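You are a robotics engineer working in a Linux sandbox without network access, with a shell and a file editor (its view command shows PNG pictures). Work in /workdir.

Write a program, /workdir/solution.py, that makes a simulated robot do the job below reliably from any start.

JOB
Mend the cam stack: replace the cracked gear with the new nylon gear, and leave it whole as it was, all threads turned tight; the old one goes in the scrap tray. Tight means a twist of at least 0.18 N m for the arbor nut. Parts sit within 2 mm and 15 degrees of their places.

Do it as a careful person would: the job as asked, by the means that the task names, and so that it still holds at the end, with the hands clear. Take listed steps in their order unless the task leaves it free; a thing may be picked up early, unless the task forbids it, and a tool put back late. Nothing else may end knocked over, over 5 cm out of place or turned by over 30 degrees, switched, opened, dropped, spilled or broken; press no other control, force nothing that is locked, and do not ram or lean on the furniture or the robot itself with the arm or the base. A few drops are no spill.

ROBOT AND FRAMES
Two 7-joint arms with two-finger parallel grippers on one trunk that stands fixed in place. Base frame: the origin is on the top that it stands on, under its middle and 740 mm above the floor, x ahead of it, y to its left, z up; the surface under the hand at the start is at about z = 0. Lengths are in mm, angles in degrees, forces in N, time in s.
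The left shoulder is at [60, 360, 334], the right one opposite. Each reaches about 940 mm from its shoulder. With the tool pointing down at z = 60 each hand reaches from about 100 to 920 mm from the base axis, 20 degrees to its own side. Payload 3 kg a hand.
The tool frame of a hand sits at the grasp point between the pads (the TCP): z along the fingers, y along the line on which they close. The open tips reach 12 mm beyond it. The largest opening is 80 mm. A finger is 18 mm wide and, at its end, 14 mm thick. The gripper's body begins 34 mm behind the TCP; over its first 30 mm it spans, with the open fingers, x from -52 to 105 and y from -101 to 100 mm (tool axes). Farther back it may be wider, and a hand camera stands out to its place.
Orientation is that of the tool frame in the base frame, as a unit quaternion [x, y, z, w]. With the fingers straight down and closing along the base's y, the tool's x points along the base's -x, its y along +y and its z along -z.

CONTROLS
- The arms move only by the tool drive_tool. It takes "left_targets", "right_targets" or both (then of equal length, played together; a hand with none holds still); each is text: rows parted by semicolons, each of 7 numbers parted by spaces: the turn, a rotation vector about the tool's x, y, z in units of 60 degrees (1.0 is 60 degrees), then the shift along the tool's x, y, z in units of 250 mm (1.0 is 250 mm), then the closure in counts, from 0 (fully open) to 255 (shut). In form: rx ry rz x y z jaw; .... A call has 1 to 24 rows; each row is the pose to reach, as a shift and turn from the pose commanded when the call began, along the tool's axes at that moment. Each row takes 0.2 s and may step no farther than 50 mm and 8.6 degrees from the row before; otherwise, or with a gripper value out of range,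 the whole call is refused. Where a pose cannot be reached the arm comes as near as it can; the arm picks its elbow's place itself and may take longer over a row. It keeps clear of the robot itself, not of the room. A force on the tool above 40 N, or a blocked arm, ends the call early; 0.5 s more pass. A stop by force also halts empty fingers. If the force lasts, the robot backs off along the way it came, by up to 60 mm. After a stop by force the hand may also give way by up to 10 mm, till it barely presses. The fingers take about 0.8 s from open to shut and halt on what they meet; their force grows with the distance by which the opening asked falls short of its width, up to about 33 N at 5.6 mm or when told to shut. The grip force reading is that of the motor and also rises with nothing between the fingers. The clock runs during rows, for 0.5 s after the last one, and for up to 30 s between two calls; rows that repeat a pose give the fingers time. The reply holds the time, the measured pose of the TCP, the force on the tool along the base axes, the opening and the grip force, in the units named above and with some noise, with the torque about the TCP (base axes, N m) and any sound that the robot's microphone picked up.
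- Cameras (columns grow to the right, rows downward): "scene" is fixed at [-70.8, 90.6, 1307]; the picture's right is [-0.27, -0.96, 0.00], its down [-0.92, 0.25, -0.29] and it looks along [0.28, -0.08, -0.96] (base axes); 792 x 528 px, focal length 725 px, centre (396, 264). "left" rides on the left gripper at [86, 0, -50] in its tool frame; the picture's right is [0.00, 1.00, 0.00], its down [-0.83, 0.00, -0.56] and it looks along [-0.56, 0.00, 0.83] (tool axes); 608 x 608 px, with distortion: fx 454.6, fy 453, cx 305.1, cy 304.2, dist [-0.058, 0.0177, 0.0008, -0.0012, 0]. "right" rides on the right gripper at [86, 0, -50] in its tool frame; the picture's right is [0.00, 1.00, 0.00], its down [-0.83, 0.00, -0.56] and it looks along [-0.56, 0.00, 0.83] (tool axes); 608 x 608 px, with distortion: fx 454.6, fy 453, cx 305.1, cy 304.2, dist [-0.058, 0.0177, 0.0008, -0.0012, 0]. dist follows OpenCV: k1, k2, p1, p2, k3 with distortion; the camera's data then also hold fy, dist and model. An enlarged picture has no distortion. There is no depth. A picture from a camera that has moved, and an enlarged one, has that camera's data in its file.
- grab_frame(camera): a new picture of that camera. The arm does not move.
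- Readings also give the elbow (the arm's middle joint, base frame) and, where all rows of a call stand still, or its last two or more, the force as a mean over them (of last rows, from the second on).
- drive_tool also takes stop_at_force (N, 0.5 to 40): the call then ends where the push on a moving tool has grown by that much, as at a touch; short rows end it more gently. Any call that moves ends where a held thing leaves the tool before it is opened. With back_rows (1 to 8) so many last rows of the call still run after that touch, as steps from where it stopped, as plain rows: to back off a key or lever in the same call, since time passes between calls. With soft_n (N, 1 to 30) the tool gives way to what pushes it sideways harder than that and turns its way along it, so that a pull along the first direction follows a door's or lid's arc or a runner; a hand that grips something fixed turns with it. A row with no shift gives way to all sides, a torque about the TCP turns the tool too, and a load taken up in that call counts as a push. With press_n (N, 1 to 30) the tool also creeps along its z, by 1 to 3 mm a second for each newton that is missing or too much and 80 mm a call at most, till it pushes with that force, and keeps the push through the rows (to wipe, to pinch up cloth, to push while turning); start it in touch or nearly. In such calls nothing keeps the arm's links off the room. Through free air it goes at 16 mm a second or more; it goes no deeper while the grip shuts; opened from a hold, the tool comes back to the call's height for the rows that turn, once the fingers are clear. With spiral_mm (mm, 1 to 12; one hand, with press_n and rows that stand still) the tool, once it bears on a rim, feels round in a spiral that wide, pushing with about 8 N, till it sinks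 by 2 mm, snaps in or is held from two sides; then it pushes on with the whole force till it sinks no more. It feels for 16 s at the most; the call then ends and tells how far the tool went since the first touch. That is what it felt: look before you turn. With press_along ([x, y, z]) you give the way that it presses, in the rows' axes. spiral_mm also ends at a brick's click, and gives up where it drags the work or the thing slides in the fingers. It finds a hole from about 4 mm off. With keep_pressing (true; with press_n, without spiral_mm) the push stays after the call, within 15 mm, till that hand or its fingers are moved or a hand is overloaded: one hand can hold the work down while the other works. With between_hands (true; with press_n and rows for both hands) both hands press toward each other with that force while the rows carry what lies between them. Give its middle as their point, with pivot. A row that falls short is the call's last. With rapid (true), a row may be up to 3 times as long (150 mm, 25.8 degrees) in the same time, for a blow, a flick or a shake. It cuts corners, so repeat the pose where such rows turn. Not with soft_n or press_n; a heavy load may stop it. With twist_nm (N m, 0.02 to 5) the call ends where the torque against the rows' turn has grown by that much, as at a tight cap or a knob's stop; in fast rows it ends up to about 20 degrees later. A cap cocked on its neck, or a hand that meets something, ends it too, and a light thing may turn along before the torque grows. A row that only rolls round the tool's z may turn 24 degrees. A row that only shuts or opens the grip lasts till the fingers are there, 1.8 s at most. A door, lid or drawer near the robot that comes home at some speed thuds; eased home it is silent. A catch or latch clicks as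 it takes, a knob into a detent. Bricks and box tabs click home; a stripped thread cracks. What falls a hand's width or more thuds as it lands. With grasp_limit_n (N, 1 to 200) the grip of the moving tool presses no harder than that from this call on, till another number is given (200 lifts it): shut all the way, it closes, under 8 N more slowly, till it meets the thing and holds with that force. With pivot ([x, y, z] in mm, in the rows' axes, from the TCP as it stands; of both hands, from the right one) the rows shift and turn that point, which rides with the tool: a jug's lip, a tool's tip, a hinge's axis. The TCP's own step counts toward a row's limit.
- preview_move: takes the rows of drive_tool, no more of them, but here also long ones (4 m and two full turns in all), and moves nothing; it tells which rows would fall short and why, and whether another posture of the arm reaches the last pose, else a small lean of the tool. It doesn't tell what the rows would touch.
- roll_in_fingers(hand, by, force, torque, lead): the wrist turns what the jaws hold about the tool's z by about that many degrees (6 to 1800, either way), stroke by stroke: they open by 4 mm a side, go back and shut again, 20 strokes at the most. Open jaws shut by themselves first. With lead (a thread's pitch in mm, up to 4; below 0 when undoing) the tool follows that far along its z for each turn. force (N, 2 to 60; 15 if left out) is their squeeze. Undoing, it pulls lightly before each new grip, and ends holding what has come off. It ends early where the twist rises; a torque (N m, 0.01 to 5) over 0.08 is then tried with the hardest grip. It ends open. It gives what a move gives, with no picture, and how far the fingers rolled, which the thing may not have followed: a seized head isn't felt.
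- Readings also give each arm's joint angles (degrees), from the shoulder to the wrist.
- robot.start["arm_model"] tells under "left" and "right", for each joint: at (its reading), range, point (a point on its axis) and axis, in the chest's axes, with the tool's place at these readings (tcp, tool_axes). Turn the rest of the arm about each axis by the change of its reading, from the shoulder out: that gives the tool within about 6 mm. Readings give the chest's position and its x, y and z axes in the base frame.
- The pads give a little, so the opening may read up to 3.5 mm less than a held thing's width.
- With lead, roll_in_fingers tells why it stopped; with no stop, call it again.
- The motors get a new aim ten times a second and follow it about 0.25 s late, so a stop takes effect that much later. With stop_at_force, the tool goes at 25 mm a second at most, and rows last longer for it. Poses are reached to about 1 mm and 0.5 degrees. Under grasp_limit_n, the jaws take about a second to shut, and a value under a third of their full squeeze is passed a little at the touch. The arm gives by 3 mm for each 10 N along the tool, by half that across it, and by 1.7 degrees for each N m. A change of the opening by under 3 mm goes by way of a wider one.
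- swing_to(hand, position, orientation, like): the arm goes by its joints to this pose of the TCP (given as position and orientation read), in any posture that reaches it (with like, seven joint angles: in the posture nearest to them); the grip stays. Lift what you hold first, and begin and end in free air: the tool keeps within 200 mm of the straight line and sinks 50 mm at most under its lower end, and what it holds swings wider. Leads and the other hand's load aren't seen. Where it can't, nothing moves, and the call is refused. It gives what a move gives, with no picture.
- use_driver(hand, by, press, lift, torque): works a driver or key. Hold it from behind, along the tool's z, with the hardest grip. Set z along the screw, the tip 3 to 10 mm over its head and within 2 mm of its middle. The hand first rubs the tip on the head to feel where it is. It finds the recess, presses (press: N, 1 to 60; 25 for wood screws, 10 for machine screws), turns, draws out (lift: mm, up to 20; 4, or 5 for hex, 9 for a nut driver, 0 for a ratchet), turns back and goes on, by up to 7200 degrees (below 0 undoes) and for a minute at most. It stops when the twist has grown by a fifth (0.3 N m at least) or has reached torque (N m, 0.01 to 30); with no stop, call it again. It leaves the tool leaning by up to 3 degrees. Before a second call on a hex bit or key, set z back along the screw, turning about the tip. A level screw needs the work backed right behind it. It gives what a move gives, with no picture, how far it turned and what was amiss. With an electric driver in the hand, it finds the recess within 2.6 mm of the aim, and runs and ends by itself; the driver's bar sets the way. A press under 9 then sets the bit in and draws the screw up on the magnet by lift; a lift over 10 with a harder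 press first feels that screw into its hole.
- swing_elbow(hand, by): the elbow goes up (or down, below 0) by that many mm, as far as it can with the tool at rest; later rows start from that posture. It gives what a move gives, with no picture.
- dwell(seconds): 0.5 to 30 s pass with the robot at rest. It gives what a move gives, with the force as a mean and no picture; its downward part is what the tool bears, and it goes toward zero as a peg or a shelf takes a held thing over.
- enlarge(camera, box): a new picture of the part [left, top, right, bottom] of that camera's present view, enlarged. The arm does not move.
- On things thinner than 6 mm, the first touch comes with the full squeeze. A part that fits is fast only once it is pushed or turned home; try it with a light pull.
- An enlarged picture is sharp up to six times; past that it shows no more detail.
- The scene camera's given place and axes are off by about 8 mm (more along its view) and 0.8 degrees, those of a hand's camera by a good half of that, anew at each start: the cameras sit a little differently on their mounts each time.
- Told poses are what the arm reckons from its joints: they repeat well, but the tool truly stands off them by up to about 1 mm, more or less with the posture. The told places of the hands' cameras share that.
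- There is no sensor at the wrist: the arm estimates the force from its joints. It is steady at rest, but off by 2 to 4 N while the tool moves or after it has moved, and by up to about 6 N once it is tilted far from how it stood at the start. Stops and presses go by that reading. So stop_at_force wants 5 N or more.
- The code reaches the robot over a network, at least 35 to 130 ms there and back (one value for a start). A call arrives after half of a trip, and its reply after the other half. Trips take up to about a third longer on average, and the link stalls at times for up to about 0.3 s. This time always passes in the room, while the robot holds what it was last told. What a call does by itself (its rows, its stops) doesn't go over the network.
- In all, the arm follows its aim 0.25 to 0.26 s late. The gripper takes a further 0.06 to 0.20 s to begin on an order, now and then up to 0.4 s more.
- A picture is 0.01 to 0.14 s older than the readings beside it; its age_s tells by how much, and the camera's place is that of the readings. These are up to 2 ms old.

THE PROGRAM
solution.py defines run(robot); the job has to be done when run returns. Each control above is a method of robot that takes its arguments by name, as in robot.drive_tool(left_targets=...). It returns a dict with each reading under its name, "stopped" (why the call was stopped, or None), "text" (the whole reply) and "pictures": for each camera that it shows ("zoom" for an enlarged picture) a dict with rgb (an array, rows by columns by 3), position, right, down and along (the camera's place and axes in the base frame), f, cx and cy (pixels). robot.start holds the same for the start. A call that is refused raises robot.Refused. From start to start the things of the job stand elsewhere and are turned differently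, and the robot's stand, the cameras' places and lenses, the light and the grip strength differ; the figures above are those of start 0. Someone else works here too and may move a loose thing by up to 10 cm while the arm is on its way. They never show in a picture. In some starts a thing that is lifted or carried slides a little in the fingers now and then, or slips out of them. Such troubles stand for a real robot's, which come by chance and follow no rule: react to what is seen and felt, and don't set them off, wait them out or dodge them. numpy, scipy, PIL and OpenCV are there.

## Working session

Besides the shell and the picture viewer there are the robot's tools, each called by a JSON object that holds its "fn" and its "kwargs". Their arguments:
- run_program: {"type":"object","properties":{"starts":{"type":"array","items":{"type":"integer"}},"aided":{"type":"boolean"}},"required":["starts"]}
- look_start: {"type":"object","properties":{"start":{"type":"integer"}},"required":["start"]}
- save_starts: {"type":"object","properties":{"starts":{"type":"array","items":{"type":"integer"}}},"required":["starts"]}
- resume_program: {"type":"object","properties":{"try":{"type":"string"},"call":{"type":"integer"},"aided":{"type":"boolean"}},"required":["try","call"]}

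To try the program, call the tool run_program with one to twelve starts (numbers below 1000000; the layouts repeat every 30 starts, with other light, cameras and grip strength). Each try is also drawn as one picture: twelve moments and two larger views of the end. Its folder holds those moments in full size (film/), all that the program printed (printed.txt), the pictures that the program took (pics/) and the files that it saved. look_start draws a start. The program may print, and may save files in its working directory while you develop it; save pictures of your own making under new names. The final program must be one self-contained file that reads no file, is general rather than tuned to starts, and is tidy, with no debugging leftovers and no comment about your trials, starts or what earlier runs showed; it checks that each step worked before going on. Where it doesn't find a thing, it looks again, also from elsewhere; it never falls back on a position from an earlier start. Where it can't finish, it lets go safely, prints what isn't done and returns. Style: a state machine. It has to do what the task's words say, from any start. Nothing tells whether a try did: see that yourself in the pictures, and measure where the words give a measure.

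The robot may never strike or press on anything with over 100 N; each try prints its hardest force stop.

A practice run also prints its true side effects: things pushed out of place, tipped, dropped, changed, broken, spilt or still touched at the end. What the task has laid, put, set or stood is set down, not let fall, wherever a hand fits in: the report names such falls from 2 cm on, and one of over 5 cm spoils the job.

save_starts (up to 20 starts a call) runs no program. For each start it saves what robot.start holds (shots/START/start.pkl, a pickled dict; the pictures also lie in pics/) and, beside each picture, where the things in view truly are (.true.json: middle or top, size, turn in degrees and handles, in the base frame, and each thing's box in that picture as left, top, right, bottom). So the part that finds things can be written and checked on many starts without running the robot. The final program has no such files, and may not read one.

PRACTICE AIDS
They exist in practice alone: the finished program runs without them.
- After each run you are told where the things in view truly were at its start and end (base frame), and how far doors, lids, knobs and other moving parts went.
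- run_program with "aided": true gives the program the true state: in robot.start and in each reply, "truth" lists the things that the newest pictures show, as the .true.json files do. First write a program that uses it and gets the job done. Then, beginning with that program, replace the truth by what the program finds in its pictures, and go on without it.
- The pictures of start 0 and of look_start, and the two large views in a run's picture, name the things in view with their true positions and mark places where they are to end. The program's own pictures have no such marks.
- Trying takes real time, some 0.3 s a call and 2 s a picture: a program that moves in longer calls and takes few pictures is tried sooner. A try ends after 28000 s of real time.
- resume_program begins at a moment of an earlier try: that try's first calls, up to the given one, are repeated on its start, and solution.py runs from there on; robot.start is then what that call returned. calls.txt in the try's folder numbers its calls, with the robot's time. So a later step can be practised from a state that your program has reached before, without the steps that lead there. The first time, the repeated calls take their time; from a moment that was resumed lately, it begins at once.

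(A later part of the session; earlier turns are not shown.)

```bash
cd /workdir && sed -n 1,380p src/6_job.py
```

```text
# ------------------------------------------------------------------------------- the job

SLANT = 40.0
HOVER = 55.0
STANDOFF = 130.0
SEATED = 3.5
THREADED = 7.0
SQUARE = 9.0
CREEP = 3.5
NUT_LIFT = 3.5
ROLL = 810
TWIST = 45
RETRY_SPINS = (0, 7, -7)
MOST_SETBACKS = 12
MOST_STEPS = 300
# Survey poses for the right arm (x, y, z, heading, slant); the left arm's are mirrored.
STATIONS = [(370, -170, 340, -20, 14), (340, 20, 340, 20, 20), (340, 200, 340, 55, 20)]
FURTHER_STATIONS = [(250, 230, 330, 30, 30), (240, 0, 330, 0, 34), (380, -60, 330, -70, 10),
                    (380, -330, 360, -40, 20)]
MEETING = (420, -10, 300, 90, 90)


class State(enum.Enum):
    """Each value names the method of Job that does the step and returns the next state."""
    START = "start"
    CHOOSE = "choose"
    CLEAR_AWAY = "clear_away"
    PROCEED = "proceed"
    SEARCH = "search"
    APPRAISE = "appraise"
    UNSCREW = "unscrew"
    LIFT_OFF = "lift_off"
    PARK = "park"
    SCRAP = "scrap"
    FETCH = "fetch"
    TURN_OVER = "turn_over"
    MOUNT = "mount"
    SCREW_DOWN = "screw_down"
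    TIGHTEN = "tighten"
    INSPECT = "inspect"
    RECOVER = "recover"
    GIVE_UP = "give_up"
    UNLOAD = "unload"
    RETIRE = "retire"
    REPORT = "report"
    END = None


def headings_round(first, step=15):
    return sorted(np.arange(first - 180, first + 180, step), key=lambda heading: abs(heading - first))


class Job:
    """The state machine's steps."""

    def __init__(self, robot):
        self.robot = robot
        self.arms = [Arm(robot, "right"), Arm(robot, "left")]
        self.bench = Bench(self.arms)
        self.pilot = Pilot(self.bench)
        self.cam_order = list(self.bench.cams)
        self.placed = 0  # how many parts, from the bottom up, are known to be as wanted
        self.top = np.eye(4)  # pose of the uppermost part relative to its seat
        self.site = None  # where the holder stood before the work made it creep
        self.misfits = 0
        self.awkward_spots = []
        self.foiled_grips = []

    @property
    def wanted(self):
        return [self.bench.new_gear, *self.cam_order, self.bench.nut]

    # -- moving and looking

    def use(self, arm):
        """Work with this arm from now on; its camera is calibrated the first time."""
        self.arm = arm
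        if not arm.pad_view:
            calibrate_on_pads(arm.picture())

    def go(self, choices, opening, but=(), arms=None):
        """Go to one of the choices: with the loaded arm, else with the first of the arms that can."""
        arrived = self.pilot.go([self.arm] if self.arm.load else arms or self.arms, choices, opening, but)
        if not arrived:
            return None
        self.use(arrived[0])
        return arrived[1]

    def look(self, point=None, radius=0):
        """A picture with the fingers and their load left out."""
        view = self.arm.picture(point, radius)
        view.hide_fingers()
        if self.arm.load:
            view.hide(carry(view.tool @ self.arm.hold, self.arm.load.surface * [1.05, 1.05, 1]))
        return view

    def sight_level(self, thing):
        """Measure the holder or the tray again; returns the view."""
        view = self.look(thing.middle(thing.pose), thing.radius + 4)
        unhidden = view.hidden.copy()
        if thing is self.bench.holder:
            self.bench.hide_stack(view, len(self.bench.stack))
        score, pose = fit_level(view, thing, thing.pose, 15, 10)
        view.hidden, view.fields = unhidden, {}
        thing.pose = levelled(pose) if score > SURE else None
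        if thing.pose is None:
            raise Setback("the %s is not where it was" % thing.name)
        return view

    def identify(self, part, guess, reach):
        """Look for a loose part near the guess; None unless it fits there, and better than the others do."""
        bench, view = self.bench, self.look(part.middle(guess), part.radius + reach + 3)
        score, pose = fit_part(view, part, guess, reach)
        rivals = [cam for cam in bench.cams if cam is not part and part in bench.cams and score < CERTAIN]
        if score < FOUND or any(fit_part(view, rival, pose, 4)[0] > score for rival in rivals):
            return None
        pose = self.settled(part, pose, view)
        middles = [other.middle(other.pose) for other in bench.loose() if other is not part]
        return pose if all(norm(middle - part.middle(pose)) > 9 for middle in middles) else None

    def sight_part(self, part):
        """Measure a loose part again."""
        part.pose = self.identify(part, part.pose, 12)
        if part.pose is None:
            raise Setback("the %s is not where it was" % part.name)

    def settled(self, part, pose, view):
        """The pose, made level if it is nearly so, and then set on the ground if it is about there."""
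        face = part.lying(pose) @ shift(z=part.height)
        if tilt(face) > 5:
            return pose
        sight = place(face) - place(view.camera)
        above = self.bench.headroom(place(face)[None]) - part.height
        return shift(*-sight / sight[2] * above * (above < 2.5)) @ levelled(face) @ inv(face) @ pose

    def sight_load(self):
        """Measure how the part sits between the fingers."""
        arm, part = self.arm, self.arm.load
        view = arm.picture(part.middle(arm.pose @ arm.hold), part.radius + 7)
        score, pose = fit_part(view, part, view.tool @ arm.hold, 10, either_face=False)
        if score < FOUND:
            return False
        arm.hold = inv(view.tool) @ pose
        if not part.period:
            arm.hold = arm.hold @ turn(z=heading_of(inv(arm.hold)))
        return True

    def over_stack(self):
        """Look at the holder from above, with the hand as it takes parts off the arbor."""
        holder = self.bench.holder
        above = holder.pose @ shift(z=STUD_TOP + 34)
        if not self.go([[above @ grip_pose(heading, SLANT)] for heading in (0, 30, -30, 60, -60)], FULLY_OPEN):
            raise Stuck("no hand gets over the arbor")
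        view = self.sight_level(holder)
        if self.site is None or norm(self.site - place(holder.pose)[:2]) > CREEP:
            self.site = place(holder.pose)[:2]
        return view

    def over(self, thing):
        """Bring an empty hand's camera close above a thing; None if no hand gets there."""
        above = shift(*place(thing.pose)) @ shift(z=130)
        return self.go([[above @ grip_pose(heading, slant)]
                        for slant in (20, 0) for heading in headings_round(0, 30)], FULLY_OPEN)

    def on_arbor(self, view, part, level):
        """Fit a part on the arbor; returns the agreement and how it is raised and spun from its seat."""
        seat = self.bench.seat(level)
        height = place(inv(self.bench.holder.pose) @ seat)[2]
        self.bench.hide_arbor(view, height + part.height)
        spins = [spin for spin in np.arange(-30, 31, 2.5) if 2 * abs(spin) <= part.period]
        guesses = [seat @ shift(z=rise) @ turn(z=spin)
                   for rise in np.arange(0, STUD_TOP - height + 2, 3.0) for spin in spins]
        score, pose = fit_pose(view, part.edges, view.match(part.edges, guesses, 2, 0.6)[0], (2, 2, 9, 0.5, 0.5, 9))
        rise = place(inv(seat) @ pose)[2]
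        return score * (apart(seat, pose) < 6 and rise > -4), shift(z=rise) @ turn(z=yaw(inv(seat) @ pose))

    def sight_top(self):
        """Check which part is uppermost on the arbor and how it sits there; returns the view."""
        stack, view = self.bench.stack, self.over_stack()
        level = len(stack) - 1
        unsorted = stack[0] is self.bench.old_gear and stack[-1] in self.bench.cams
        score, self.top, part = best_of(
            (*self.on_arbor(view, part, level), part) for part in (stack[1:] if unsorted else stack[-1:]))
        if score < SURE:
            self.placed = min(self.placed, level)
            raise Setback("the %s is not on the arbor" % stack.pop().name)
        if unsorted:
            stack.remove(part)
            stack.append(part)
            self.cam_order[:level] = stack[1:]
        return view

    def spot(self, plan, thing):
        """Try to find a thing in a survey view, checking each likely place in an enlargement."""
        bench = self.bench
        allowed = PLAN[..., 0] < place(bench.board[0])[0] + bench.board[1][0] + 25
        for other in bench.loose():
            allowed &= norm(PLAN - place(other.pose)[:2], axis=2) > 0.6 * other.radius
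        places = plan.by_colour(thing, allowed)[:3]
        if isinstance(thing, Part):
            places[1:1] = plan.by_shape(thing, allowed)[:2]
        for x, y in places:
            guess = shift(x, y, BOARD_TOP)
            if isinstance(thing, Part):
                thing.pose = self.identify(thing, guess, 14)
            else:
                rough = fit_level(plan.view, thing, guess, 70, 180)[1]
                score, pose = fit_level(self.look(thing.middle(rough), thing.radius + 8), thing, rough, 8, 4)
                thing.pose = levelled(pose) if score > FOUND else None
            if thing.pose is not None:
                return

    def spot_on_arbor(self, part):
        """Try to find a lost part on the arbor: slid back onto it, or perched on the stud."""
        bench, view = self.bench, self.over_stack()
        score, perched = fit_part(view, part, bench.holder.pose @ shift(z=SHOULDER + 5), 20)
        if self.on_arbor(view, part, len(bench.stack))[0] > SURE:
            bench.stack.append(part)
        elif score > CERTAIN and carry(inv(bench.holder.pose), part.middle(perched))[2] > SHOULDER + 2:
            part.pose = perched

    def survey(self, station):
        """Take a whole view from a survey pose; None if the arm cannot get there."""
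        arm = self.arm if self.arm.load else self.arms[0]
        if not self.go([[self.pilot.station(arm, *station)]], FULLY_OPEN, arms=[arm]):
            return None
        view = self.look()
        if self.bench.holder.pose is not None:
            self.bench.hide_stack(view, len(self.bench.stack))
        return Plan(view)

    # -- handling

    def descend(self, part, grip, axis):
        """Bring the open fingers down round a part, along its axis."""
        arm = self.arm
        arm.move(shift(*axis * (part.height + 4)) @ grip)
        if arm.feel(shift(*axis * 3) @ grip, 3.5, force=8) or arm.feel(grip, 1.5, force=8):
            if norm(place(arm.pose) - place(grip)) > 2.5:
                raise Setback("the fingers met something beside the %s" % part.name)

    def close_on(self, part, pose, grip):
        """Take a part that lies at the pose."""
        arm = self.arm
        self.descend(part, grip, part.lying(pose)[:3, 2])
        if not arm.squeeze(part):
            raise Setback("the fingers did not get hold of the %s" % part.name)
        arm.load, arm.hold, part.pose = part, inv(arm.pose) @ pose, None

    def lift(self, height):
        """Raise the load gently; False if it is caught."""
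        clear = shift(z=height) @ self.arm.aim.pose
        return not all(self.arm.feel(clear, 5, force=9) for _ in range(2))

    def reach_for(self, part):
        """Go above a loose part, with a grip that suits mounting if it lies well; returns the grip or None."""
        lying = part.lying(part.pose)
        headings = headings_round(heading_of(inv(lying) @ self.arm.pose), 10)

        def choices(headings, slants, rise=0):
            grips = [lying @ shift(z=rise) @ grip_pose(heading, slant) for slant in slants for heading in headings]
            return [[shift(*lying[:3, 2] * HOVER) @ grip, grip] for grip in grips
                    if all(norm(step_to(grip, foiled)) > 20 for foiled in self.foiled_grips)]

        poses = None
        if part is not self.bench.old_gear and tilt(part.pose) < 10:
            ready = choices([0] if part.period else headings, [SLANT])
            poses = self.go(ready, part.width + GAPE, [part], self.arms[:1])
            if not poses:
                self.awkward_spots.append(place(lying))
        for slants, rise, gape in [([0], 1, GAPE), ([0, 20, 45], 1, 7), ([0, 10, -12, 30, -22, 45], 3, 6)]:
            poses = poses or self.go(choices(headings, slants, rise), part.width + gape, [part])
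        return poses and poses[1]

    def pick_up(self, part):
        """Reach for a loose part, look again, and take it unless it has moved; False if no hand gets at it."""
        before, grip = part.pose, self.reach_for(part)
        if grip is None:
            return False
        self.sight_part(part)
        if not part.period:
            part.pose = part.pose @ turn(z=yaw(inv(part.pose) @ before))
        if np.all(abs(step_to(before, part.pose)) < 6):
            self.foiled_grips.append(grip)
            self.close_on(part, part.pose, part.pose @ inv(before) @ grip)
            if not self.lift(35):
                raise Setback("the %s is caught" % self.let_go().name)
            self.foiled_grips.clear()
            self.sight_load()
        return True

    def lower(self, goal, stride):
        """Lower the load toward a pose of its own; returns by how much it stays above it."""
        arm = self.arm
        for _ in range(2):
            arm.feel(goal @ inv(arm.hold), stride, force=7)
            short = place(inv(goal) @ arm.pose @ arm.hold)[2] * np.sign(goal[2, 2])
            if short < 3 or arm.read("force")[2] > 7:
                break
        return short

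    def let_go(self):
        part, self.arm.load = self.arm.load, None
        self.arm.set_jaws(part.width + 8)
        return part

    def set_down(self, tool):
        """Set the load down where it would be with the tool at that pose."""
        arm = self.arm
        goal = tool @ arm.hold
        arm.move(shift(z=21) @ tool)
        if self.lower(shift(z=4) @ goal, 3) > 3 or self.lower(shift(z=-1) @ goal, 1) > 8:
            self.bench.bumps.append(carry(goal, arm.load.surface))
            raise Setback("something is in the way of the %s" % arm.load.name)
        part = self.let_go()
        part.pose = goal
        arm.rise(HOVER)
        self.sight_part(part)

    def placings(self, spots):
        """Choices that set the load level on one of the spots, each a position and a heading."""
        arm = self.arm
        lying = arm.load.lying(arm.pose @ arm.hold)
        grip = inv(lying) @ arm.pose
        tips = min(0, carry(grip, corners(finger_boxes(arm.load.width)))[:, 2].min() - 0.3)
        tools = [shift(*spot) @ shift(z=-tips) @ turn(z=heading - heading_of(grip)) @ grip for spot, heading in spots]
        return [[shift(z=HOVER) @ tool, tool] for tool in tools]

    def handy_ways(self, part, spots):
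        """Spots and facings from which the right hand can take a part ready for mounting.

        Easy ones away from the board's edge come first, and of these the ones that spoil the fewest others.
        """
        opening, points, ways = part.width + GAPE, self.bench.obstacles(), []
        spoilt, middles = np.zeros(len(spots)), np.reshape(spots, (-1, 3)) + [0, 0, part.height / 2]
        for (index, spot), facing in itertools.product(enumerate(spots), range(-180, 180, 15)):
            grip = shift(*spot) @ grip_pose(facing, SLANT)
            ease = self.pilot.ease(self.arms[0], [grip, shift(z=HOVER) @ grip], opening, points)
            if ease > 0.2:
                ways.append((min(ease, 1.1 if self.bench.on_board(spot, 39) else 0.7), index, facing))
                spoilt += (ease > 0.6) * (gaps(grip, hand_boxes(opening), middles) < part.radius + 8)
        ways.sort(key=lambda way: (-way[0], spoilt[way[1]]))
        return [(spots[index], facing) for _, index, facing in ways]

    def mountable(self):
        """Whether the load sits in the fingers so that it can go onto the arbor."""
        off = step_to(grip_pose(0, SLANT), inv(self.arm.hold))
        return bool(np.all(abs(off) < [4, 3, 5, 4, 5, 10]))

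    def take_nut(self):
        """Feel for the top of the nut on the arbor, then bring the open fingers round it.

        The fingertips stay well above the top cam, which they would drag round otherwise.
        A nut that is well on its thread is gripped toward the holder's site, which eases the holder back there.
        Returns how far the nut stands above its seat.
        """
        bench, nut = self.bench, self.bench.nut
        seat = shift(*place(bench.seat(len(bench.stack) - 1)))
        tops = [seat @ shift(z=nut.height - TIP_GAP) @ grip_pose(heading, 0) for heading in headings_round(-65, 30)]
        poses = self.go([[shift(z=16) @ top, shift(z=-12) @ top, top] for top in tops], nut.radius, but=[bench.holder])
        if not poses:
            raise Stuck("no hand gets at the nut")
        arm, top = self.arm, poses[-1]
        arm.set_jaws(nut.radius)
        arm.feel(shift(z=-5) @ top, 1, force=8)
        rise = place(arm.pose)[2] - place(top)[2]
        if rise < -SEATED:
            raise Setback("the fingers do not feel the nut")
        arm.move(shift(z=rise + 5) @ top)
        arm.set_jaws(nut.width + GAPE)
        back = np.clip(2 * (self.site - place(seat)[:2]), -1.6, 1.6) * (rise < THREADED)
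        self.descend(nut, shift(*back, rise + TIP_GAP + NUT_LIFT - nut.height) @ top, seat[:3, 2])
        return rise

    def leave_nut(self):
        self.arm.set_jaws(self.bench.nut.width + GAPE)
        self.arm.rise(26)

    def slide_on(self, goal, stride, slack):
```

```bash
cd /workdir && sed -n 381,701p src/6_job.py
```

```text
        """Lower the load along the arbor, feeling for the way if it catches; True if it got there."""
        arm = self.arm
        if self.lower(goal, stride) <= slack:
            return True
        arm.feel_round()
        held = arm.pose @ arm.hold
        arm.hold = inv(arm.pose) @ shift(*(place(goal) - place(held))[:2]) @ held
        return self.lower(goal, stride) <= slack

    # -- states

    def start(self):
        """Survey the bench and calibrate the working hand's camera on the holder."""
        bench, plans, views = self.bench, [], []
        for arm in self.arms:
            arm.rise(max(0, 400 - place(arm.pose)[2]))
        for station in STATIONS:
            plan = self.survey(station)
            if plan:
                plans.append(plan)
                bench.set_board(plans)
                for thing in bench.missing():
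                    self.spot(plan, thing)
                if bench.holder.pose is not None:
                    views.append(self.look(bench.holder.middle(bench.holder.pose), bench.holder.radius + 4))
        if not plans:
            raise Stuck("the arm reaches no survey pose")
        if len(views) > 1:
            for view in views:
                bench.hide_stack(view, len(bench.stack))
            bench.holder.pose = levelled(calibrate_on_thing(self.arm, views, bench.holder.edges, bench.holder.pose))
        return State.CHOOSE

    def choose(self):
        """Pick the next step from where the parts are."""
        bench, load, level = self.bench, self.arm.load, len(self.bench.stack)
        if bench.missing():
            return State.SEARCH
        if load is bench.old_gear:
            return State.SCRAP
        if load and tilt(self.arm.hold) < 90:
            return State.TURN_OVER
        if load:
            due = level == self.placed and load is self.wanted[level]
            return State.MOUNT if due and self.mountable() else State.PARK
        return State.CLEAR_AWAY if bench.strays() else State.PROCEED

    def clear_away(self):
        """Pick up a part that has fallen onto the holder or into the tray, if a hand gets at it yet."""
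        return State.CHOOSE if any(self.pick_up(part) for part in self.bench.strays()) else State.PROCEED

    def proceed(self):
        """With empty hands, take the stack further down or further up."""
        level = len(self.bench.stack)
        if level > self.placed:
            return State.APPRAISE
        return State.INSPECT if level == len(self.wanted) and self.bench.is_scrapped() else State.FETCH

    def search(self):
        """Look for whatever is missing: on the arbor, then from one survey pose after another."""
        bench = self.bench
        parts = [thing for thing in bench.missing() if isinstance(thing, Part) and not self.arm.load]
        if bench.holder.pose is not None and bench.nut not in bench.stack:
            for part in parts:
                self.spot_on_arbor(part)
        for station in 2 * (STATIONS + FURTHER_STATIONS):
            plan = self.survey(station) if bench.missing() else None
            for thing in bench.missing() if plan else []:
                self.spot(plan, thing)
        if bench.missing():
            raise Stuck("the %s is nowhere to be seen" % bench.missing()[0].name)
        for part in parts:
            if part in bench.loose() and self.over(part):
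                self.sight_part(part)
        return State.CHOOSE

    def appraise(self):
        """Look at the uppermost part on the arbor and decide whether it stays."""
        self.sight_top()
        belongs = self.bench.stack == self.wanted[:self.placed + 1]
        if self.bench.nut in self.bench.stack:
            return State.SCREW_DOWN if belongs else State.UNSCREW
        if not belongs or place(self.top)[2] > SEATED or abs(yaw(self.top)) > SQUARE:
            return State.LIFT_OFF
        self.placed += 1
        return State.CHOOSE

    def unscrew(self):
        """Turn the nut off its thread and lift it clear."""
        for _ in range(6):
            rise, arm = self.take_nut(), self.arm
            if rise > THREADED:
                arm.roll(by=270, force=30, lead=PITCH)  # a nut that only rests on the thread binds if turned back
            arm.roll(by=-ROLL, force=30, lead=-PITCH)
            if arm.holds(self.bench.nut) and arm.squeeze(self.bench.nut):
                arm.load, arm.hold = self.bench.stack.pop(), inv(shift(z=NUT_LIFT) @ grip_pose(0, 0))
                return self.draw_off()
            self.leave_nut()
        raise Setback("the nut did not come off")

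    def draw_off(self):
        """Raise the load until it is clear of the stud."""
        arm, bench = self.arm, self.bench
        below = STUD_TOP - place(inv(bench.holder.pose) @ arm.pose @ arm.hold)[2]
        if not self.lift(below + 3):
            bench.stack.append(self.let_go())
            raise Setback("the %s sticks on the arbor" % bench.stack[-1].name)
        arm.rise(17)
        self.sight_load()
        return State.CHOOSE

    def lift_off(self):
        """Take the uppermost cam or gear off the arbor."""
        bench = self.bench
        part, rise, spin = bench.stack[-1], place(self.top)[2], yaw(self.top)
        pose = bench.seat(len(bench.stack) - 1) @ shift(z=rise * (rise > SEATED)) @ turn(z=spin * (abs(spin) > SQUARE))
        grip = pose @ grip_pose(0, SLANT)
        above = shift(z=STUD_TOP + 30 - place(inv(bench.holder.pose) @ pose)[2]) @ grip
        if not self.go([[above, grip]], part.width + GAPE, but=[bench.holder]):
            raise Stuck("no hand gets at the %s" % part.name)
        self.close_on(part, pose, grip)
        bench.stack.pop()
        return self.draw_off()

    def park(self):
        """Lay the load on a free spot of the board, from where it can be taken for mounting."""
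        arm, part = self.arm, self.arm.load
        spots = [spot for spot in self.bench.free_spots(part)
                 if all(norm(spot - awkward) > 40 for awkward in self.awkward_spots)]
        skews = [heading_of(inv(part.lying(arm.pose @ arm.hold)) @ arm.pose)] if part.period else (0, -90, 180)
        handy = [(spot, facing + skew) for spot, facing in self.handy_ways(part, spots) for skew in skews]
        anyhow = itertools.product(spots, headings_round(heading_of(arm.pose), 45))
        poses = self.go(self.placings(handy), part.width + 8) or self.go(self.placings(anyhow), part.width + 8)
        if not poses:
            raise Stuck("there is no free spot for the %s" % part.name)
        self.set_down(poses[1])
        return State.CHOOSE

    def scrap(self):
        """Lay the cracked gear in the middle of the scrap tray."""
        tray = self.bench.tray
        for _ in range(3):
            before = tray.pose
            middle = carry(before, [0, 0, TRAY_FLOOR])
            spots = [(middle, heading) for heading in headings_round(heading_of(self.arm.pose))]
            choices = [[shift(z=35) @ hover, tool] for hover, tool in self.placings(spots)]
            poses = self.go(choices, self.arm.load.width + 8)
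            if not poses or any(part.lies_on(tray) for part in self.bench.loose()):
                return State.PARK
            self.sight_level(tray)
            if norm(step_to(before, tray.pose)) < 6:
                self.sight_load()
                self.set_down(self.placings([(carry(tray.pose, [0, 0, TRAY_FLOOR]), heading_of(poses[1]))])[0][1])
                break
        return State.CHOOSE

    def fetch(self):
        """Pick up the part that is due."""
        bench = self.bench
        part = self.wanted[len(bench.stack)] if bench.is_scrapped() else bench.old_gear
        if not self.pick_up(part):
            raise Stuck("no hand gets at the %s" % part.name)
        return State.CHOOSE

    def turn_over(self):
        """Pass a part that is held by its underside to the other hand, which takes it by its top."""
        giver, part, pilot = self.arm, self.arm.load, self.pilot
        taker = next(arm for arm in self.arms if arm is not giver)
        for arm in (giver, taker):
            pilot.untangle(arm)
        self.use(taker)
        self.use(giver)
        offer, free_face = pilot.station(giver, *MEETING) @ turn(z=45), part.lying(giver.hold)
        grips = [offer @ free_face @ grip_pose(heading_of(inv(free_face)) + across, 0) for across in (90, -90)]
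        grip = max(grips, key=lambda tool: tool[2, 0])
        taker.opening = part.width + GAPE
        if not all(pilot.travel(arm, tool @ shift(z=-STANDOFF)) for arm, tool in ((giver, offer), (taker, grip))):
            raise Stuck("the hands do not meet to turn the %s over" % part.name)
        giver.move(offer)
        taker.move(grip @ shift(z=-part.height - 10))
        taker.feel(grip, 2, force=12)
        if taker.squeeze(part):
            taker.load, taker.hold, giver.load = part, inv(taker.pose) @ giver.pose @ giver.hold, None
            self.use(taker)
        empty = giver if taker.load else taker
        empty.set_jaws(part.width + GAPE)
        for arm in (empty, self.arm):
            arm.move(arm.aim.pose @ shift(z=-STANDOFF))
            pilot.untangle(arm)
        if empty is taker:
            raise Setback("the %s hand did not take over the %s" % (taker.side, part.name))
        self.sight_load()
        return State.CHOOSE

    def mount(self):
        """Put the load onto the arbor: a gear or a cam down to its seat, the nut onto the stud."""
        bench, arm, part = self.bench, self.arm, self.arm.load
        if not self.go([[bench.holder.pose @ shift(z=STUD_TOP + 22) @ inv(arm.hold)]], part.width):
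            raise Stuck("the hand does not get the %s over the arbor" % part.name)
        if not (self.sight_load() and self.mountable()):
            return State.PARK
        self.sight_level(bench.holder)
        arbor = bench.holder.pose @ turn(z=RETRY_SPINS[self.misfits % len(RETRY_SPINS)])
        seat = place(inv(arbor) @ bench.seat(len(bench.stack)))[2]
        # A bore's flat passes close to the stud, so the part starts down a little to that side.
        aside = -0.9 * (part is not bench.nut)
        # Each stage: shift along the holder's x, height, stride, and how far short it may end.
        stages = [(0, STUD_TOP - 6, 1, 4)] if part is bench.nut else [
            (aside, SHOULDER + 6, 1.5, 3), (0, SHOULDER - 5, 1.2, 3), (0, seat + 2, 4, 7), (0, seat - 0.7, 1, 9)]
        for height in (11, 4):
            arm.move(arbor @ shift(aside, 0, STUD_TOP + height) @ inv(arm.hold))
        for x, height, stride, slack in stages:
            if not self.slide_on(arbor @ shift(x, 0, height), stride, slack):
                self.misfits += 1
                raise Setback("the %s did not go onto the arbor" % part.name)
        self.misfits = 0
        bench.stack.append(self.let_go())
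        arm.rise(arbor[2, 3] + STUD_TOP + 45 - place(arm.pose)[2])
        return State.CHOOSE

    def screw_down(self):
        """Run the nut down its thread until the twist rises."""
        for _ in range(4):
            self.take_nut()
            stopped = self.arm.roll(by=ROLL, force=30, lead=PITCH, torque=TIGHT + 0.06)
            self.leave_nut()
            if stopped:
                break
        return State.TIGHTEN

    def tighten(self):
        """Feel that the nut is down on the stack, twist it with the full grip and prove the torque."""
        if self.take_nut() > SEATED:
            self.placed -= 1
            raise Setback("the nut has not come down onto the stack")
        arm, grip = self.arm, self.arm.aim.pose
        for _ in range(3):
            arm.set_jaws(0)
            arm.drive([grip @ turn(z=angle) for angle in range(3, TWIST + 1, 3)], twist_nm=0.6)
            arm.set_jaws(self.bench.nut.width + GAPE)
            arm.move(grip)
        stopped = arm.roll(by=180, force=30, lead=PITCH, torque=TIGHT + 0.03)
        self.leave_nut()
        if "torque asked" not in (stopped or ""):
            raise Setback("the nut is not tight yet")
        self.placed += 1
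        return State.CHOOSE

    def inspect(self):
        """See that the top cam has kept its turn under the nut, and that the cracked gear lies in the tray."""
        bench, cams = self.bench, len(self.cam_order)
        view = self.sight_top()
        view.hide(carry(bench.seat(cams + 1), bench.nut.surface * [1.05, 1.05, 1]))
        score, off = self.on_arbor(view, self.cam_order[-1], cams)
        if score > FOUND and abs(yaw(off)) > SQUARE + 3:
            self.placed = 1
            raise Setback("the cams have turned with the nut")
        if self.over(bench.tray):
            self.sight_level(bench.tray)
            self.sight_part(bench.old_gear)
        return State.RETIRE if bench.is_scrapped() else State.CHOOSE

    def recover(self):
        """Get the hand free and up after a step that failed."""
        arm = self.arm
        if not arm.load:
            arm.set_jaws(float(arm.read("width")) + 8)
        arm.feel(shift(z=max(20, BOARD_TOP + STUD_TOP + 45 - place(arm.pose)[2])) @ arm.pose, 5, force=15)
        return State.CHOOSE if self.bench.board else State.START

    def give_up(self):
        """Lay what is held on a free spot."""
        self.recover()
        if self.arm.load:
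            self.park()
        return State.RETIRE

    def unload(self):
        """Lower what is held straight down until something bears it, and let go."""
        arm = self.arm
        if arm.load:
            arm.feel(shift(z=BOARD_TOP - arm.pose[2, 3]) @ arm.aim.pose, 3, force=8)
            self.let_go()
            arm.rise(HOVER)
        return State.RETIRE

    def retire(self):
        """Take the hands away."""
        for arm in self.arms:
            self.pilot.rest(arm)
        return State.REPORT

    def report(self):
        """Say what has been done and what has not."""
        undone = ["the %s is not in its place on the arbor" % part.name for part in self.wanted[self.placed:-1]]
        undone += ["the arbor nut is not tight on the mended stack"] * (self.placed < len(self.wanted))
        undone += ["the cracked gear is not in the scrap tray"] * (not self.bench.is_scrapped())
        print("Not done: %s." % "; ".join(undone) if undone else
              "Done: the stack stands on the nylon gear, its nut is tight, and the cracked gear is in the tray.")
        return State.END


# Where a state of the wind-down leads if it fails.
LAST_RESORTS = {State.GIVE_UP: State.UNLOAD, State.UNLOAD: State.RETIRE, State.RETIRE: State.REPORT}


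def run(robot):
    job, state, steps, setbacks = Job(robot), State.START, 0, 0
    while state is not State.END:
        steps += 1
        try:
            if steps == MOST_STEPS:
                raise Stuck("the job makes no headway")
            state = getattr(job, state.value)()
        except (Setback, robot.Refused) as trouble:
            print("Setback: %s" % trouble)
            setbacks += 1
            state = LAST_RESORTS.get(state, State.RECOVER if setbacks < MOST_SETBACKS else State.GIVE_UP)
        except Stuck as trouble:
            print("Cannot go on: %s" % trouble)
            state = LAST_RESORTS.get(state, State.GIVE_UP)
```

```bash
cd /workdir && cat dev/off.py && cat dev/regress.py && cat dev/rcmp.py && cat dev/x_resume.py && cat dev/x_nutdrop.py dev/x_flip.py dev/x_drop.py && cat dev/build.sh
```

```text
import glob, pickle, json, sys, time
from PIL import Image
for f in sorted(glob.glob('/workdir/src/[1-9]*.py')): exec(compile(open(f).read(),f,'exec'))
np.set_printoptions(precision=2,suppress=True,linewidth=200)
class FakeArm(Arm):
    def __init__(s,side,reply,mount=None): s.side,s.reply,s.mount=side,reply,CAMERA_MOUNT if mount is None else mount
def mkview(d,arm=None):
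    a=arm or FakeArm(d['side'],d['reply'],d.get('mount')); a.reply=d['reply']
    C=d['tool'][:3,:3]@CAMERA_MOUNT[:3,:3]
    return View(a,dict(rgb=d['rgb'],f=d['f'],cx=d['c'][0],cy=d['c'][1],right=C[:,0],down=C[:,1],along=C[:,2]))
def dots(im,uv,col=(255,0,255),r=12):
    im=np.ascontiguousarray(im).astype(np.uint8)
    for u in uv: cv2.circle(im,tuple(np.round(np.clip(u,-2000,2000)*16).astype(int).tolist()),r,col,-1,cv2.LINE_AA,4)
    return im
def sheet(ims,cols,size=None):
    if size: ims=[cv2.resize(i,size if isinstance(size,tuple) else (size,size),interpolation=cv2.INTER_AREA) for i in ims]
    ims=list(ims)
    while len(ims)%cols: ims.append(ims[0]*0)
    Image.fromarray(np.vstack([np.hstack(ims[i:i+cols]) for i in range(0,len(ims),cols)])).save('/tmp/m.png')
# refit all logged fit_part calls and compare with the truth
import sys; args=sys.argv[1:]; __name__='x'
exec(open('/workdir/dev/show.py').read())
from multiprocessing import Pool
import os
def one(run):
    out=[]
    for n,d in enumerate(views(run)):
        for k,(name,th,a,kw,r,h) in enumerate(d['fits']):
            if name!='fit_part' or args[0] not in th+'.': continue
            v=getview(run,n,k); t=THINGS[th]; s,p=fit_part(v,t,*a,**kw)
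            out.append((run,n,th,r[0],r[1],s,p,a[0],'either_face' in kw))
    return out
runs=sorted(os.path.basename(os.path.dirname(f)) for pat in args[1:] for f in glob.glob(f'/workdir/runs/{pat}/views.pkl'))
res=[x for r in runs for x in one(r)]
pickle.dump(res,open('/tmp/res.pkl','wb'))
import pickle,numpy as np
np.set_printoptions(precision=1,suppress=True)
R=pickle.load(open('/tmp/res.pkl','rb')); print(len(R))
tl=lambda p: np.degrees(np.arccos(np.clip(p[2,2],-1,1)))
for run,n,th,s0,p0,s,p,g,h in R:
    if (s0>0.5)!=(s>0.5) or (s>0.5 and np.abs(p-p0).max()>0.3):
        if run=='037_start60' and n>50: continue
        print(run,n,h,'%.2f'%s0,p0[:3,3],'t%.0f'%tl(p0),'-> %.2f'%s,p[:3,3],'t%.0f'%tl(p))

_run2 = run
def run(robot):
    robot.start['pictures'] = {c: robot.grab_frame(camera=c)['pictures'][c] for c in ('left', 'right')}
    _run2(robot)

DONE = set()
def drop(arm, tag):
    if arm.load and arm.load.name == 'arbor nut' and tag not in DONE:
        DONE.add(tag); print('TEST DROP', tag); log('!! TEST DROP', tag)
        arm.set_jaws(34); arm.move(shift(z=17) @ arm.aim.pose); arm.set_jaws(14); arm.check_load()
_rise = Arm.rise
def rise(s, h):
    if h == 17: drop(s, 'off')
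    return _rise(s, h)
Arm.rise = rise
_slide = Job.slide_on
def slide(s, *a):
    drop(s.arm, 'on'); return _slide(s, *a)
Job.slide_on = slide

def _run(robot):
    job = Job(robot); b = job.bench
    job.start()
    if b.missing(): job.search()
    old = b.old_gear; b.old_gear = b.new_gear
    for k in range(2):
        while not job.arm.load:
            try: job.fetch()
            except Setback: job.search()
        print('held, tilt of hold', round(tilt(job.arm.hold)), job.arm.side)
        job.turn_over()
        print('turned', round(tilt(job.arm.hold)), job.arm.side)
        job.park()
        print('parked', ps(b.new_gear.pose))
        b.new_gear.pose = None; job.search(); print('found', ps(b.new_gear.pose))
    job.retire()

_follow = Arm.follow
DROP = {}
def follow(s, *legs):
    if not DROP:
        DROP['rng'] = rng = np.random.default_rng(int(s.robot.start['pictures']['scene']['rgb'].sum()) + SEED); DROP['n'] = 0
        DROP['at'] = set(rng.choice(np.arange(1, 15), 3, replace=False).tolist())
    if s.load and len(legs) == 3:
        DROP['n'] += 1
        poses = [p for leg in legs for p in paced(leg, 30)]
        if DROP['n'] in DROP['at'] and len(poses) > 5:
            k = int(DROP['rng'].integers(1, len(poses) - 1))
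            if k > 12: s.drive(poses[:k - 6]); poses = poses[k - 6:]; k = 6
            a = s.rows(poses[:k + 2]); s.opening = s.load.width + 5; b = s.rows(poses[:k + 2]); key = list(a)[0]
            s.reply = s.robot.drive_tool(**{key: '; '.join(a[key].split('; ')[:k] + b[key].split('; ')[k:])}); s.aim = Aim(s.pose)
            print('TEST DROP', s.load.name, place(s.pose).round()); log('!! TEST DROP', s.load.name, place(s.pose).round())
            s.set_jaws(0); s.check_load()
    return _follow(s, *legs)
Arm.follow = follow
SEED = 0
#!/bin/bash
cd /workdir; cat src/[1-9]*.py > solution.py
[ "$1" != final ] && cat dev/debug.py >> solution.py
[ -n "$2" ] && cat $2 >> solution.py
python3 -m py_compile solution.py && wc -l solution.py
```

```bash
cd /workdir && cat src/1_geometry.py src/4_arm.py
```

```text
"""Mend the cam stack: swap the cracked gear for the nylon one and scrap the old one.

The nut and the cams come off one by one and are parked on the board, the cracked gear
goes into the scrap tray, and the stack is rebuilt in its old order on the new gear.
Everything is located by fitting edge models to pictures of the hand cameras.

Poses are 4 x 4 matrices. Lengths are in mm, angles in degrees.
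"""
import enum
import itertools
import math

import cv2
import numpy as np
from numpy.lib.stride_tricks import sliding_window_view
from numpy.linalg import inv, norm
from scipy.spatial.transform import Rotation


class Setback(Exception):
    """A step did not work; the job goes on after a new look."""


class Stuck(Exception):
    """The job cannot be finished."""


# ------------------------------------------------------------------------------ geometry

def shift(x=0.0, y=0.0, z=0.0):
    pose = np.eye(4)
    pose[:3, 3] = x, y, z
    return pose


def turn(x=0.0, y=0.0, z=0.0):
    pose = np.eye(4)
    pose[:3, :3] = cv2.Rodrigues(np.radians([x, y, z], dtype=float))[0]
    return pose


def rotvec(pose):
    return Rotation.from_matrix(pose[:3, :3]).as_rotvec(degrees=True)


def carry(pose, points):
    return np.asarray(points) @ pose[:3, :3].T + pose[:3, 3]


def place(pose):
    return pose[:3, 3]


def nudge(pose, step):
    """The pose shifted by step[:3] and turned about its own origin by step[3:6]."""
    moved = turn(*step[3:6]) @ pose
    moved[:3, 3] = place(pose) + step[:3]
    return moved


def step_to(start, goal):
    """The step that nudges start onto goal."""
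    return np.r_[place(goal) - place(start), rotvec(goal @ inv(start))]


def apart(one, other):
    """Level distance between two poses."""
    return norm(one[:2, 3] - other[:2, 3])


def wrap(angle):
    return (angle + 180) % 360 - 180


def yaw(pose):
    return math.degrees(math.atan2(pose[1, 0], pose[0, 0]))


def tilt(pose):
    return math.degrees(math.acos(np.clip(pose[2, 2], -1, 1)))


def levelled(pose):
    return shift(*place(pose)) @ turn(z=yaw(pose))


def attitude(heading, slant):
    """Tool pointing down and, by slant, along the heading, with its camera ahead and on top."""
    return turn(z=heading) @ turn(y=-slant) @ turn(x=180)


def heading_of(tool):
    return math.degrees(math.atan2(tool[0, 1], -tool[1, 1]))


def grid(xs, ys, zs):
    return np.array(list(itertools.product(xs, ys, zs)), float)


def corners(boxes):
    """Corner points of boxes that are given by their lowest and highest corner."""
    return np.vstack([grid(*np.transpose(box)) for box in boxes])


def gaps(pose, boxes, points):
    """Each point's distance from the nearest of the boxes that ride on the pose; below 0 inside."""
    local = carry(inv(pose), points).T
    return np.maximum(boxes[:, 0, :, None] - local, local - boxes[:, 1, :, None]).max(axis=1).min(axis=0)


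# ---------------------------------------------------------------------------------- arms

class Chain:
    """Kinematics of one arm, with its elbow kept upright."""

    def __init__(self, model, chest):
        self.at = np.array(model["at"], float)
        self.low, self.high = np.array(model["range"], float).T
        self.low[3] = 30
        self.points = np.array(model["point"]) + chest
        self.axes = np.array(model["axis"], float)
        self.tool = shift(*(np.array(model["tcp"]) + chest))
        self.tool[:3, :3] = Rotation.from_matrix(np.transpose(model["tool_axes"])).as_matrix()
        self.solved = {}

    def forward(self, joints):
        """Tool pose, and a point and the axis of each joint."""
        link, points, axes = np.eye(4), [], []
        for point, axis, angle in zip(self.points, self.axes, joints - self.at):
            points.append(carry(link, point))
            axes.append(link[:3, :3] @ axis)
            link = link @ shift(*point) @ turn(*(axis * angle)) @ shift(*-point)
        return link @ self.tool, np.array(points), np.array(axes)

    def solve(self, goal):
        """Joint angles for the goal and their least distance from a limit (below 0: out of reach)."""
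        key = goal.round(3).tobytes()
        if key not in self.solved:
            self.solved[key] = self.home_in(goal)
        return self.solved[key]

    def forearm(self, goal):
        """Frame of the forearm with the tool at the goal: at the wrist, y along its axis, z away from the elbow."""
        _, points, axes = self.forward(self.solve(goal)[0])
        along = axes[4] * np.sign(axes[4] @ (points[5] - points[3]))
        frame = shift(*points[5])
        frame[:3, :3] = np.transpose([np.cross(axes[5], along), axes[5], along])
        return frame

    def home_in(self, goal):
        away = place(goal) - self.points[0]
        joints = np.array([self.axes[0, 2] * math.degrees(math.atan2(away[1], away[0])), 10, 0, 125, 0, 50, 0])
        joints[6] = self.axes[6, 2] * (heading_of(goal) - heading_of(self.forward(joints)[0]))
        for _ in range(25):
            tool, points, axes = self.forward(joints)
            error = step_to(tool, goal) * [1, 1, 1, 3, 3, 3]
            if norm(error) < 1:
                middle = (self.low + self.high) / 2
                joints = middle + wrap(joints - middle)
                return joints, np.minimum(joints - self.low, self.high - joints).min()
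            rates = np.c_[np.radians(np.cross(axes, place(tool) - points)), 3 * axes]
            rates[2] = 0
            change = np.linalg.solve(rates @ rates.T + 0.02 * np.eye(7), rates @ error)
            joints = joints + change / max(1, abs(change).max() / 25)
        return joints, -90.0


def paced(poses, stride):
    """Poses along a path, one for each row, easing in and out."""
    steps = [step_to(a, b) for a, b in zip(poses, poses[1:])]
    marks = np.cumsum([0] + [max(norm(s[:3]) / stride, norm(s[3:]) / 8.2, 1e-6) for s in steps])
    count = math.ceil(marks[-1])
    shares = np.cumsum([0.3, 0.7] + [1] * (count - 1) + [0.3]) if count > 1 else np.ones(1)
    where = np.interp(shares / shares[-1] * marks[-1], marks, range(len(marks)))
    legs = np.minimum(where.astype(int), len(steps) - 1)
    return [nudge(poses[leg], steps[leg] * (at - leg)) for leg, at in zip(legs, where)]


class Aim:
    """Estimate of the commanded pose. Rows count from it, and friction scatters the tool round it."""

    SCATTER = np.diag([0.45] * 3 + [0.25] * 3) ** 2

    def __init__(self, measured):
        self.pose, self.doubt = measured, 3 * self.SCATTER

    def advance(self, goal):
        lever = np.eye(6)
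        lever[:3, 3:] = np.radians(np.cross(np.eye(3), place(goal) - place(self.pose))).T
        self.pose, self.doubt = goal, lever @ self.doubt @ lever.T + 0.01 * self.SCATTER

    def correct(self, measured):
        miss = step_to(self.pose, measured)
        if miss @ inv(self.doubt + self.SCATTER) @ miss > 40:
            self.doubt = self.doubt + 9 * self.SCATTER
        gain = self.doubt @ inv(self.doubt + self.SCATTER)
        self.pose, self.doubt = nudge(self.pose, gain @ miss), self.doubt - gain @ self.doubt


class Arm:
    """One arm with its gripper and its camera."""

    def __init__(self, robot, side):
        self.robot, self.side = robot, side
        self.reply = robot.start
        self.chain = Chain(robot.start["arm_model"][side], robot.start["chest position"])
        self.shoulder = self.chain.points[0]
        self.aim = Aim(self.pose)
        self.opening = FULLY_OPEN
        self.mount = CAMERA_MOUNT
        self.pad_view = None
        self.load = None
        self.hold = None

    def read(self, name):
        return np.array(self.reply[self.side + "_" + name], float)

    @property
    def pose(self):
        pose = shift(*self.read("position"))
        pose[:3, :3] = Rotation.from_quat(self.read("orientation")).as_matrix()
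        return pose

    def rows(self, poses):
        """The poses as this hand's rows; a turn may run on past half a circle."""
        back, spin, rows = inv(self.aim.pose), np.zeros(3), []
        jaw = round(255 * (1 - self.opening / FULLY_OPEN))
        for pose in poses:
            short = rotvec(back @ pose)
            ways = np.array([short, short * (1 - 360 / max(norm(short), 1e-6))])
            spin = ways[norm(ways - spin, axis=1).argmin()] if norm(spin) > 90 else short
            rows.append(" ".join("%.5f" % v for v in (*spin / 60, *place(back @ pose) / 250)) + " %d" % jaw)
        return {self.side + "_targets": "; ".join(rows)}

    def can_follow(self, poses):
        try:
            return "every row is in reach" in self.robot.preview_move(**self.rows(poses))["text"]
        except self.robot.Refused:
            return False

    def drive(self, poses, **options):
        """Play the poses as rows; returns why the arm stopped early, or None."""
        while poses:
            poses = paced([self.aim.pose, poses[0]], 48) + poses[1:]
            batch, poses = poses[:21], poses[21:]
            self.reply = self.robot.drive_tool(**self.rows(batch), **options)
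            self.aim.advance(batch[-1])
            if self.reply["stopped"] or "out of reach" in self.reply["text"]:
                self.aim = Aim(self.pose)
                return self.reply["stopped"] or "out of reach"
        return None

    def follow(self, *legs):
        """Move through free air along the legs, each a list of poses."""
        poses = [pose for leg in legs for pose in paced(leg, 30 if self.load else 44)]
        stopped = self.drive(poses + poses[-1:])
        self.check_load()
        if stopped:
            raise Setback("the %s arm stopped on its way: %s" % (self.side, stopped))
        self.aim.correct(self.pose)

    def move(self, goal):
        self.follow([self.aim.pose, goal])

    def rise(self, height):
        self.move(shift(z=height) @ self.aim.pose)

    def feel(self, goal, stride, force):
        """Move slowly toward the goal; True if a touch ended the move."""
        start = self.aim.pose
        step = step_to(start, goal)
        count = math.ceil(max(norm(step[:3]) / stride, norm(step[3:]) / 4, 1))
        stopped = self.drive([nudge(start, step * (k + 1) / count) for k in range(count)], stop_at_force=force)
        self.check_load()
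        return bool(stopped)

    def feel_round(self):
        """Bear down on a rim and feel round in a small spiral until the load sinks."""
        self.drive([self.aim.pose] * 3, press_n=8, spiral_mm=3, press_along=(-self.pose[2, :3]).tolist())
        self.aim = Aim(self.pose)
        self.check_load()

    def set_jaws(self, opening):
        self.opening = min(opening, FULLY_OPEN)
        self.drive([self.aim.pose] * 2)

    def holds(self, part):
        return abs(self.read("width") - part.width) < 3.5

    def squeeze(self, part):
        """Grip with the full force, but so that emptied fingers do not shut on the arbor; True if held."""
        self.set_jaws(part.width - 14)
        return self.holds(part)

    def check_load(self):
        if self.load and self.read("width") < self.load.width - 8:
            lost, self.load = self.load, None
            lost.pose = None
            raise Setback("the %s slipped out of the fingers" % lost.name)

    def roll(self, **options):
        """Turn a nut stroke by stroke; returns why the turning ended early, or None."""
        self.reply = self.robot.roll_in_fingers(hand=self.side, **options)
        self.aim = Aim(self.pose)
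        return self.reply["stopped"]

    def raise_elbow(self):
        """Bring the elbow back up if it has drifted sideways."""
        joints = self.read("joint angles")
        if abs(math.sin(math.radians(joints[1])) * math.sin(math.radians(joints[2]))) > 0.1:
            self.reply = self.robot.swing_elbow(hand=self.side, by=200)
            self.aim.correct(self.pose)
            self.check_load()

    def swing(self, goal):
        """Go to the goal by the joints, into the upright posture."""
        self.reply = self.robot.swing_to(
            hand=self.side, position=place(goal).tolist(), like=self.chain.solve(goal)[0].tolist(),
            orientation=Rotation.from_matrix(goal[:3, :3]).as_quat().tolist())
        self.aim = Aim(self.pose)
        self.check_load()
        if self.reply["stopped"]:
            raise Setback("the %s arm stopped in a swing: %s" % (self.side, self.reply["stopped"]))

    def picture(self, point=None, radius=0):
        """The camera's whole view, or the part within radius of a point."""
        centre, half = np.array([304, 304]), 304
        if point is not None:
            seen = carry(inv(self.pose @ self.mount), point)
            scale = self.robot.start["pictures"][self.side]["f"] / max(seen[2], 20)
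            half = int(np.clip(radius * scale, 52, 304))
            centre = np.clip(304 + seen[:2] * scale, half, 608 - half).astype(int)
        box = np.r_[centre - half, centre + half].tolist()
        return View(self, self.robot.enlarge(camera=self.side, box=box)["pictures"]["zoom"])
```

```bash
cd /workdir && cat runs/042_start28/pics/440_zoom.json; echo; ls runs/042_start28; ls runs/042_start28/pics | tail -40 | tr '\n' ' '; python3 - <<'E'
from PIL import Image
import numpy as np
ims=[np.array(Image.open(f'/workdir/runs/042_start28/pics/{n}_zoom.png').convert('RGB').resize((500,500))) for n in (431,440,449,456,465,473)]
Image.fromarray(np.vstack([np.hstack(ims[:3]),np.hstack(ims[3:])])).save('/tmp/m.png')
E
```

```text
{"position": [399.1, 40.7, 416.4], "right": [0.336, -0.9418, -0.0], "down": [-0.9133, -0.3259, 0.2443], "along": [-0.2301, -0.082, -0.9697], "f": 2609.1, "cx": 547.5, "cy": 943.3, "age_s": 0.105}
calls.txt
film
film.png
pics
printed.txt
solution.py
519_zoom.json 519_zoom.png 520_zoom.json 520_zoom.png 523_zoom.json 523_zoom.png 524_zoom.json 524_zoom.png 525_zoom.json 525_zoom.png 526_zoom.json 526_zoom.png 527_zoom.json 527_zoom.png 528_zoom.json 528_zoom.png 531_zoom.json 531_zoom.png 532_zoom.json 532_zoom.png 533_zoom.json 533_zoom.png 534_zoom.json 534_zoom.png 535_zoom.json 535_zoom.png 536_zoom.json 536_zoom.png 539_zoom.json 539_zoom.png 540_zoom.json 540_zoom.png 541_zoom.json 541_zoom.png 542_zoom.json 542_zoom.png 543_zoom.json 543_zoom.png 544_zoom.json 544_zoom.png 
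```

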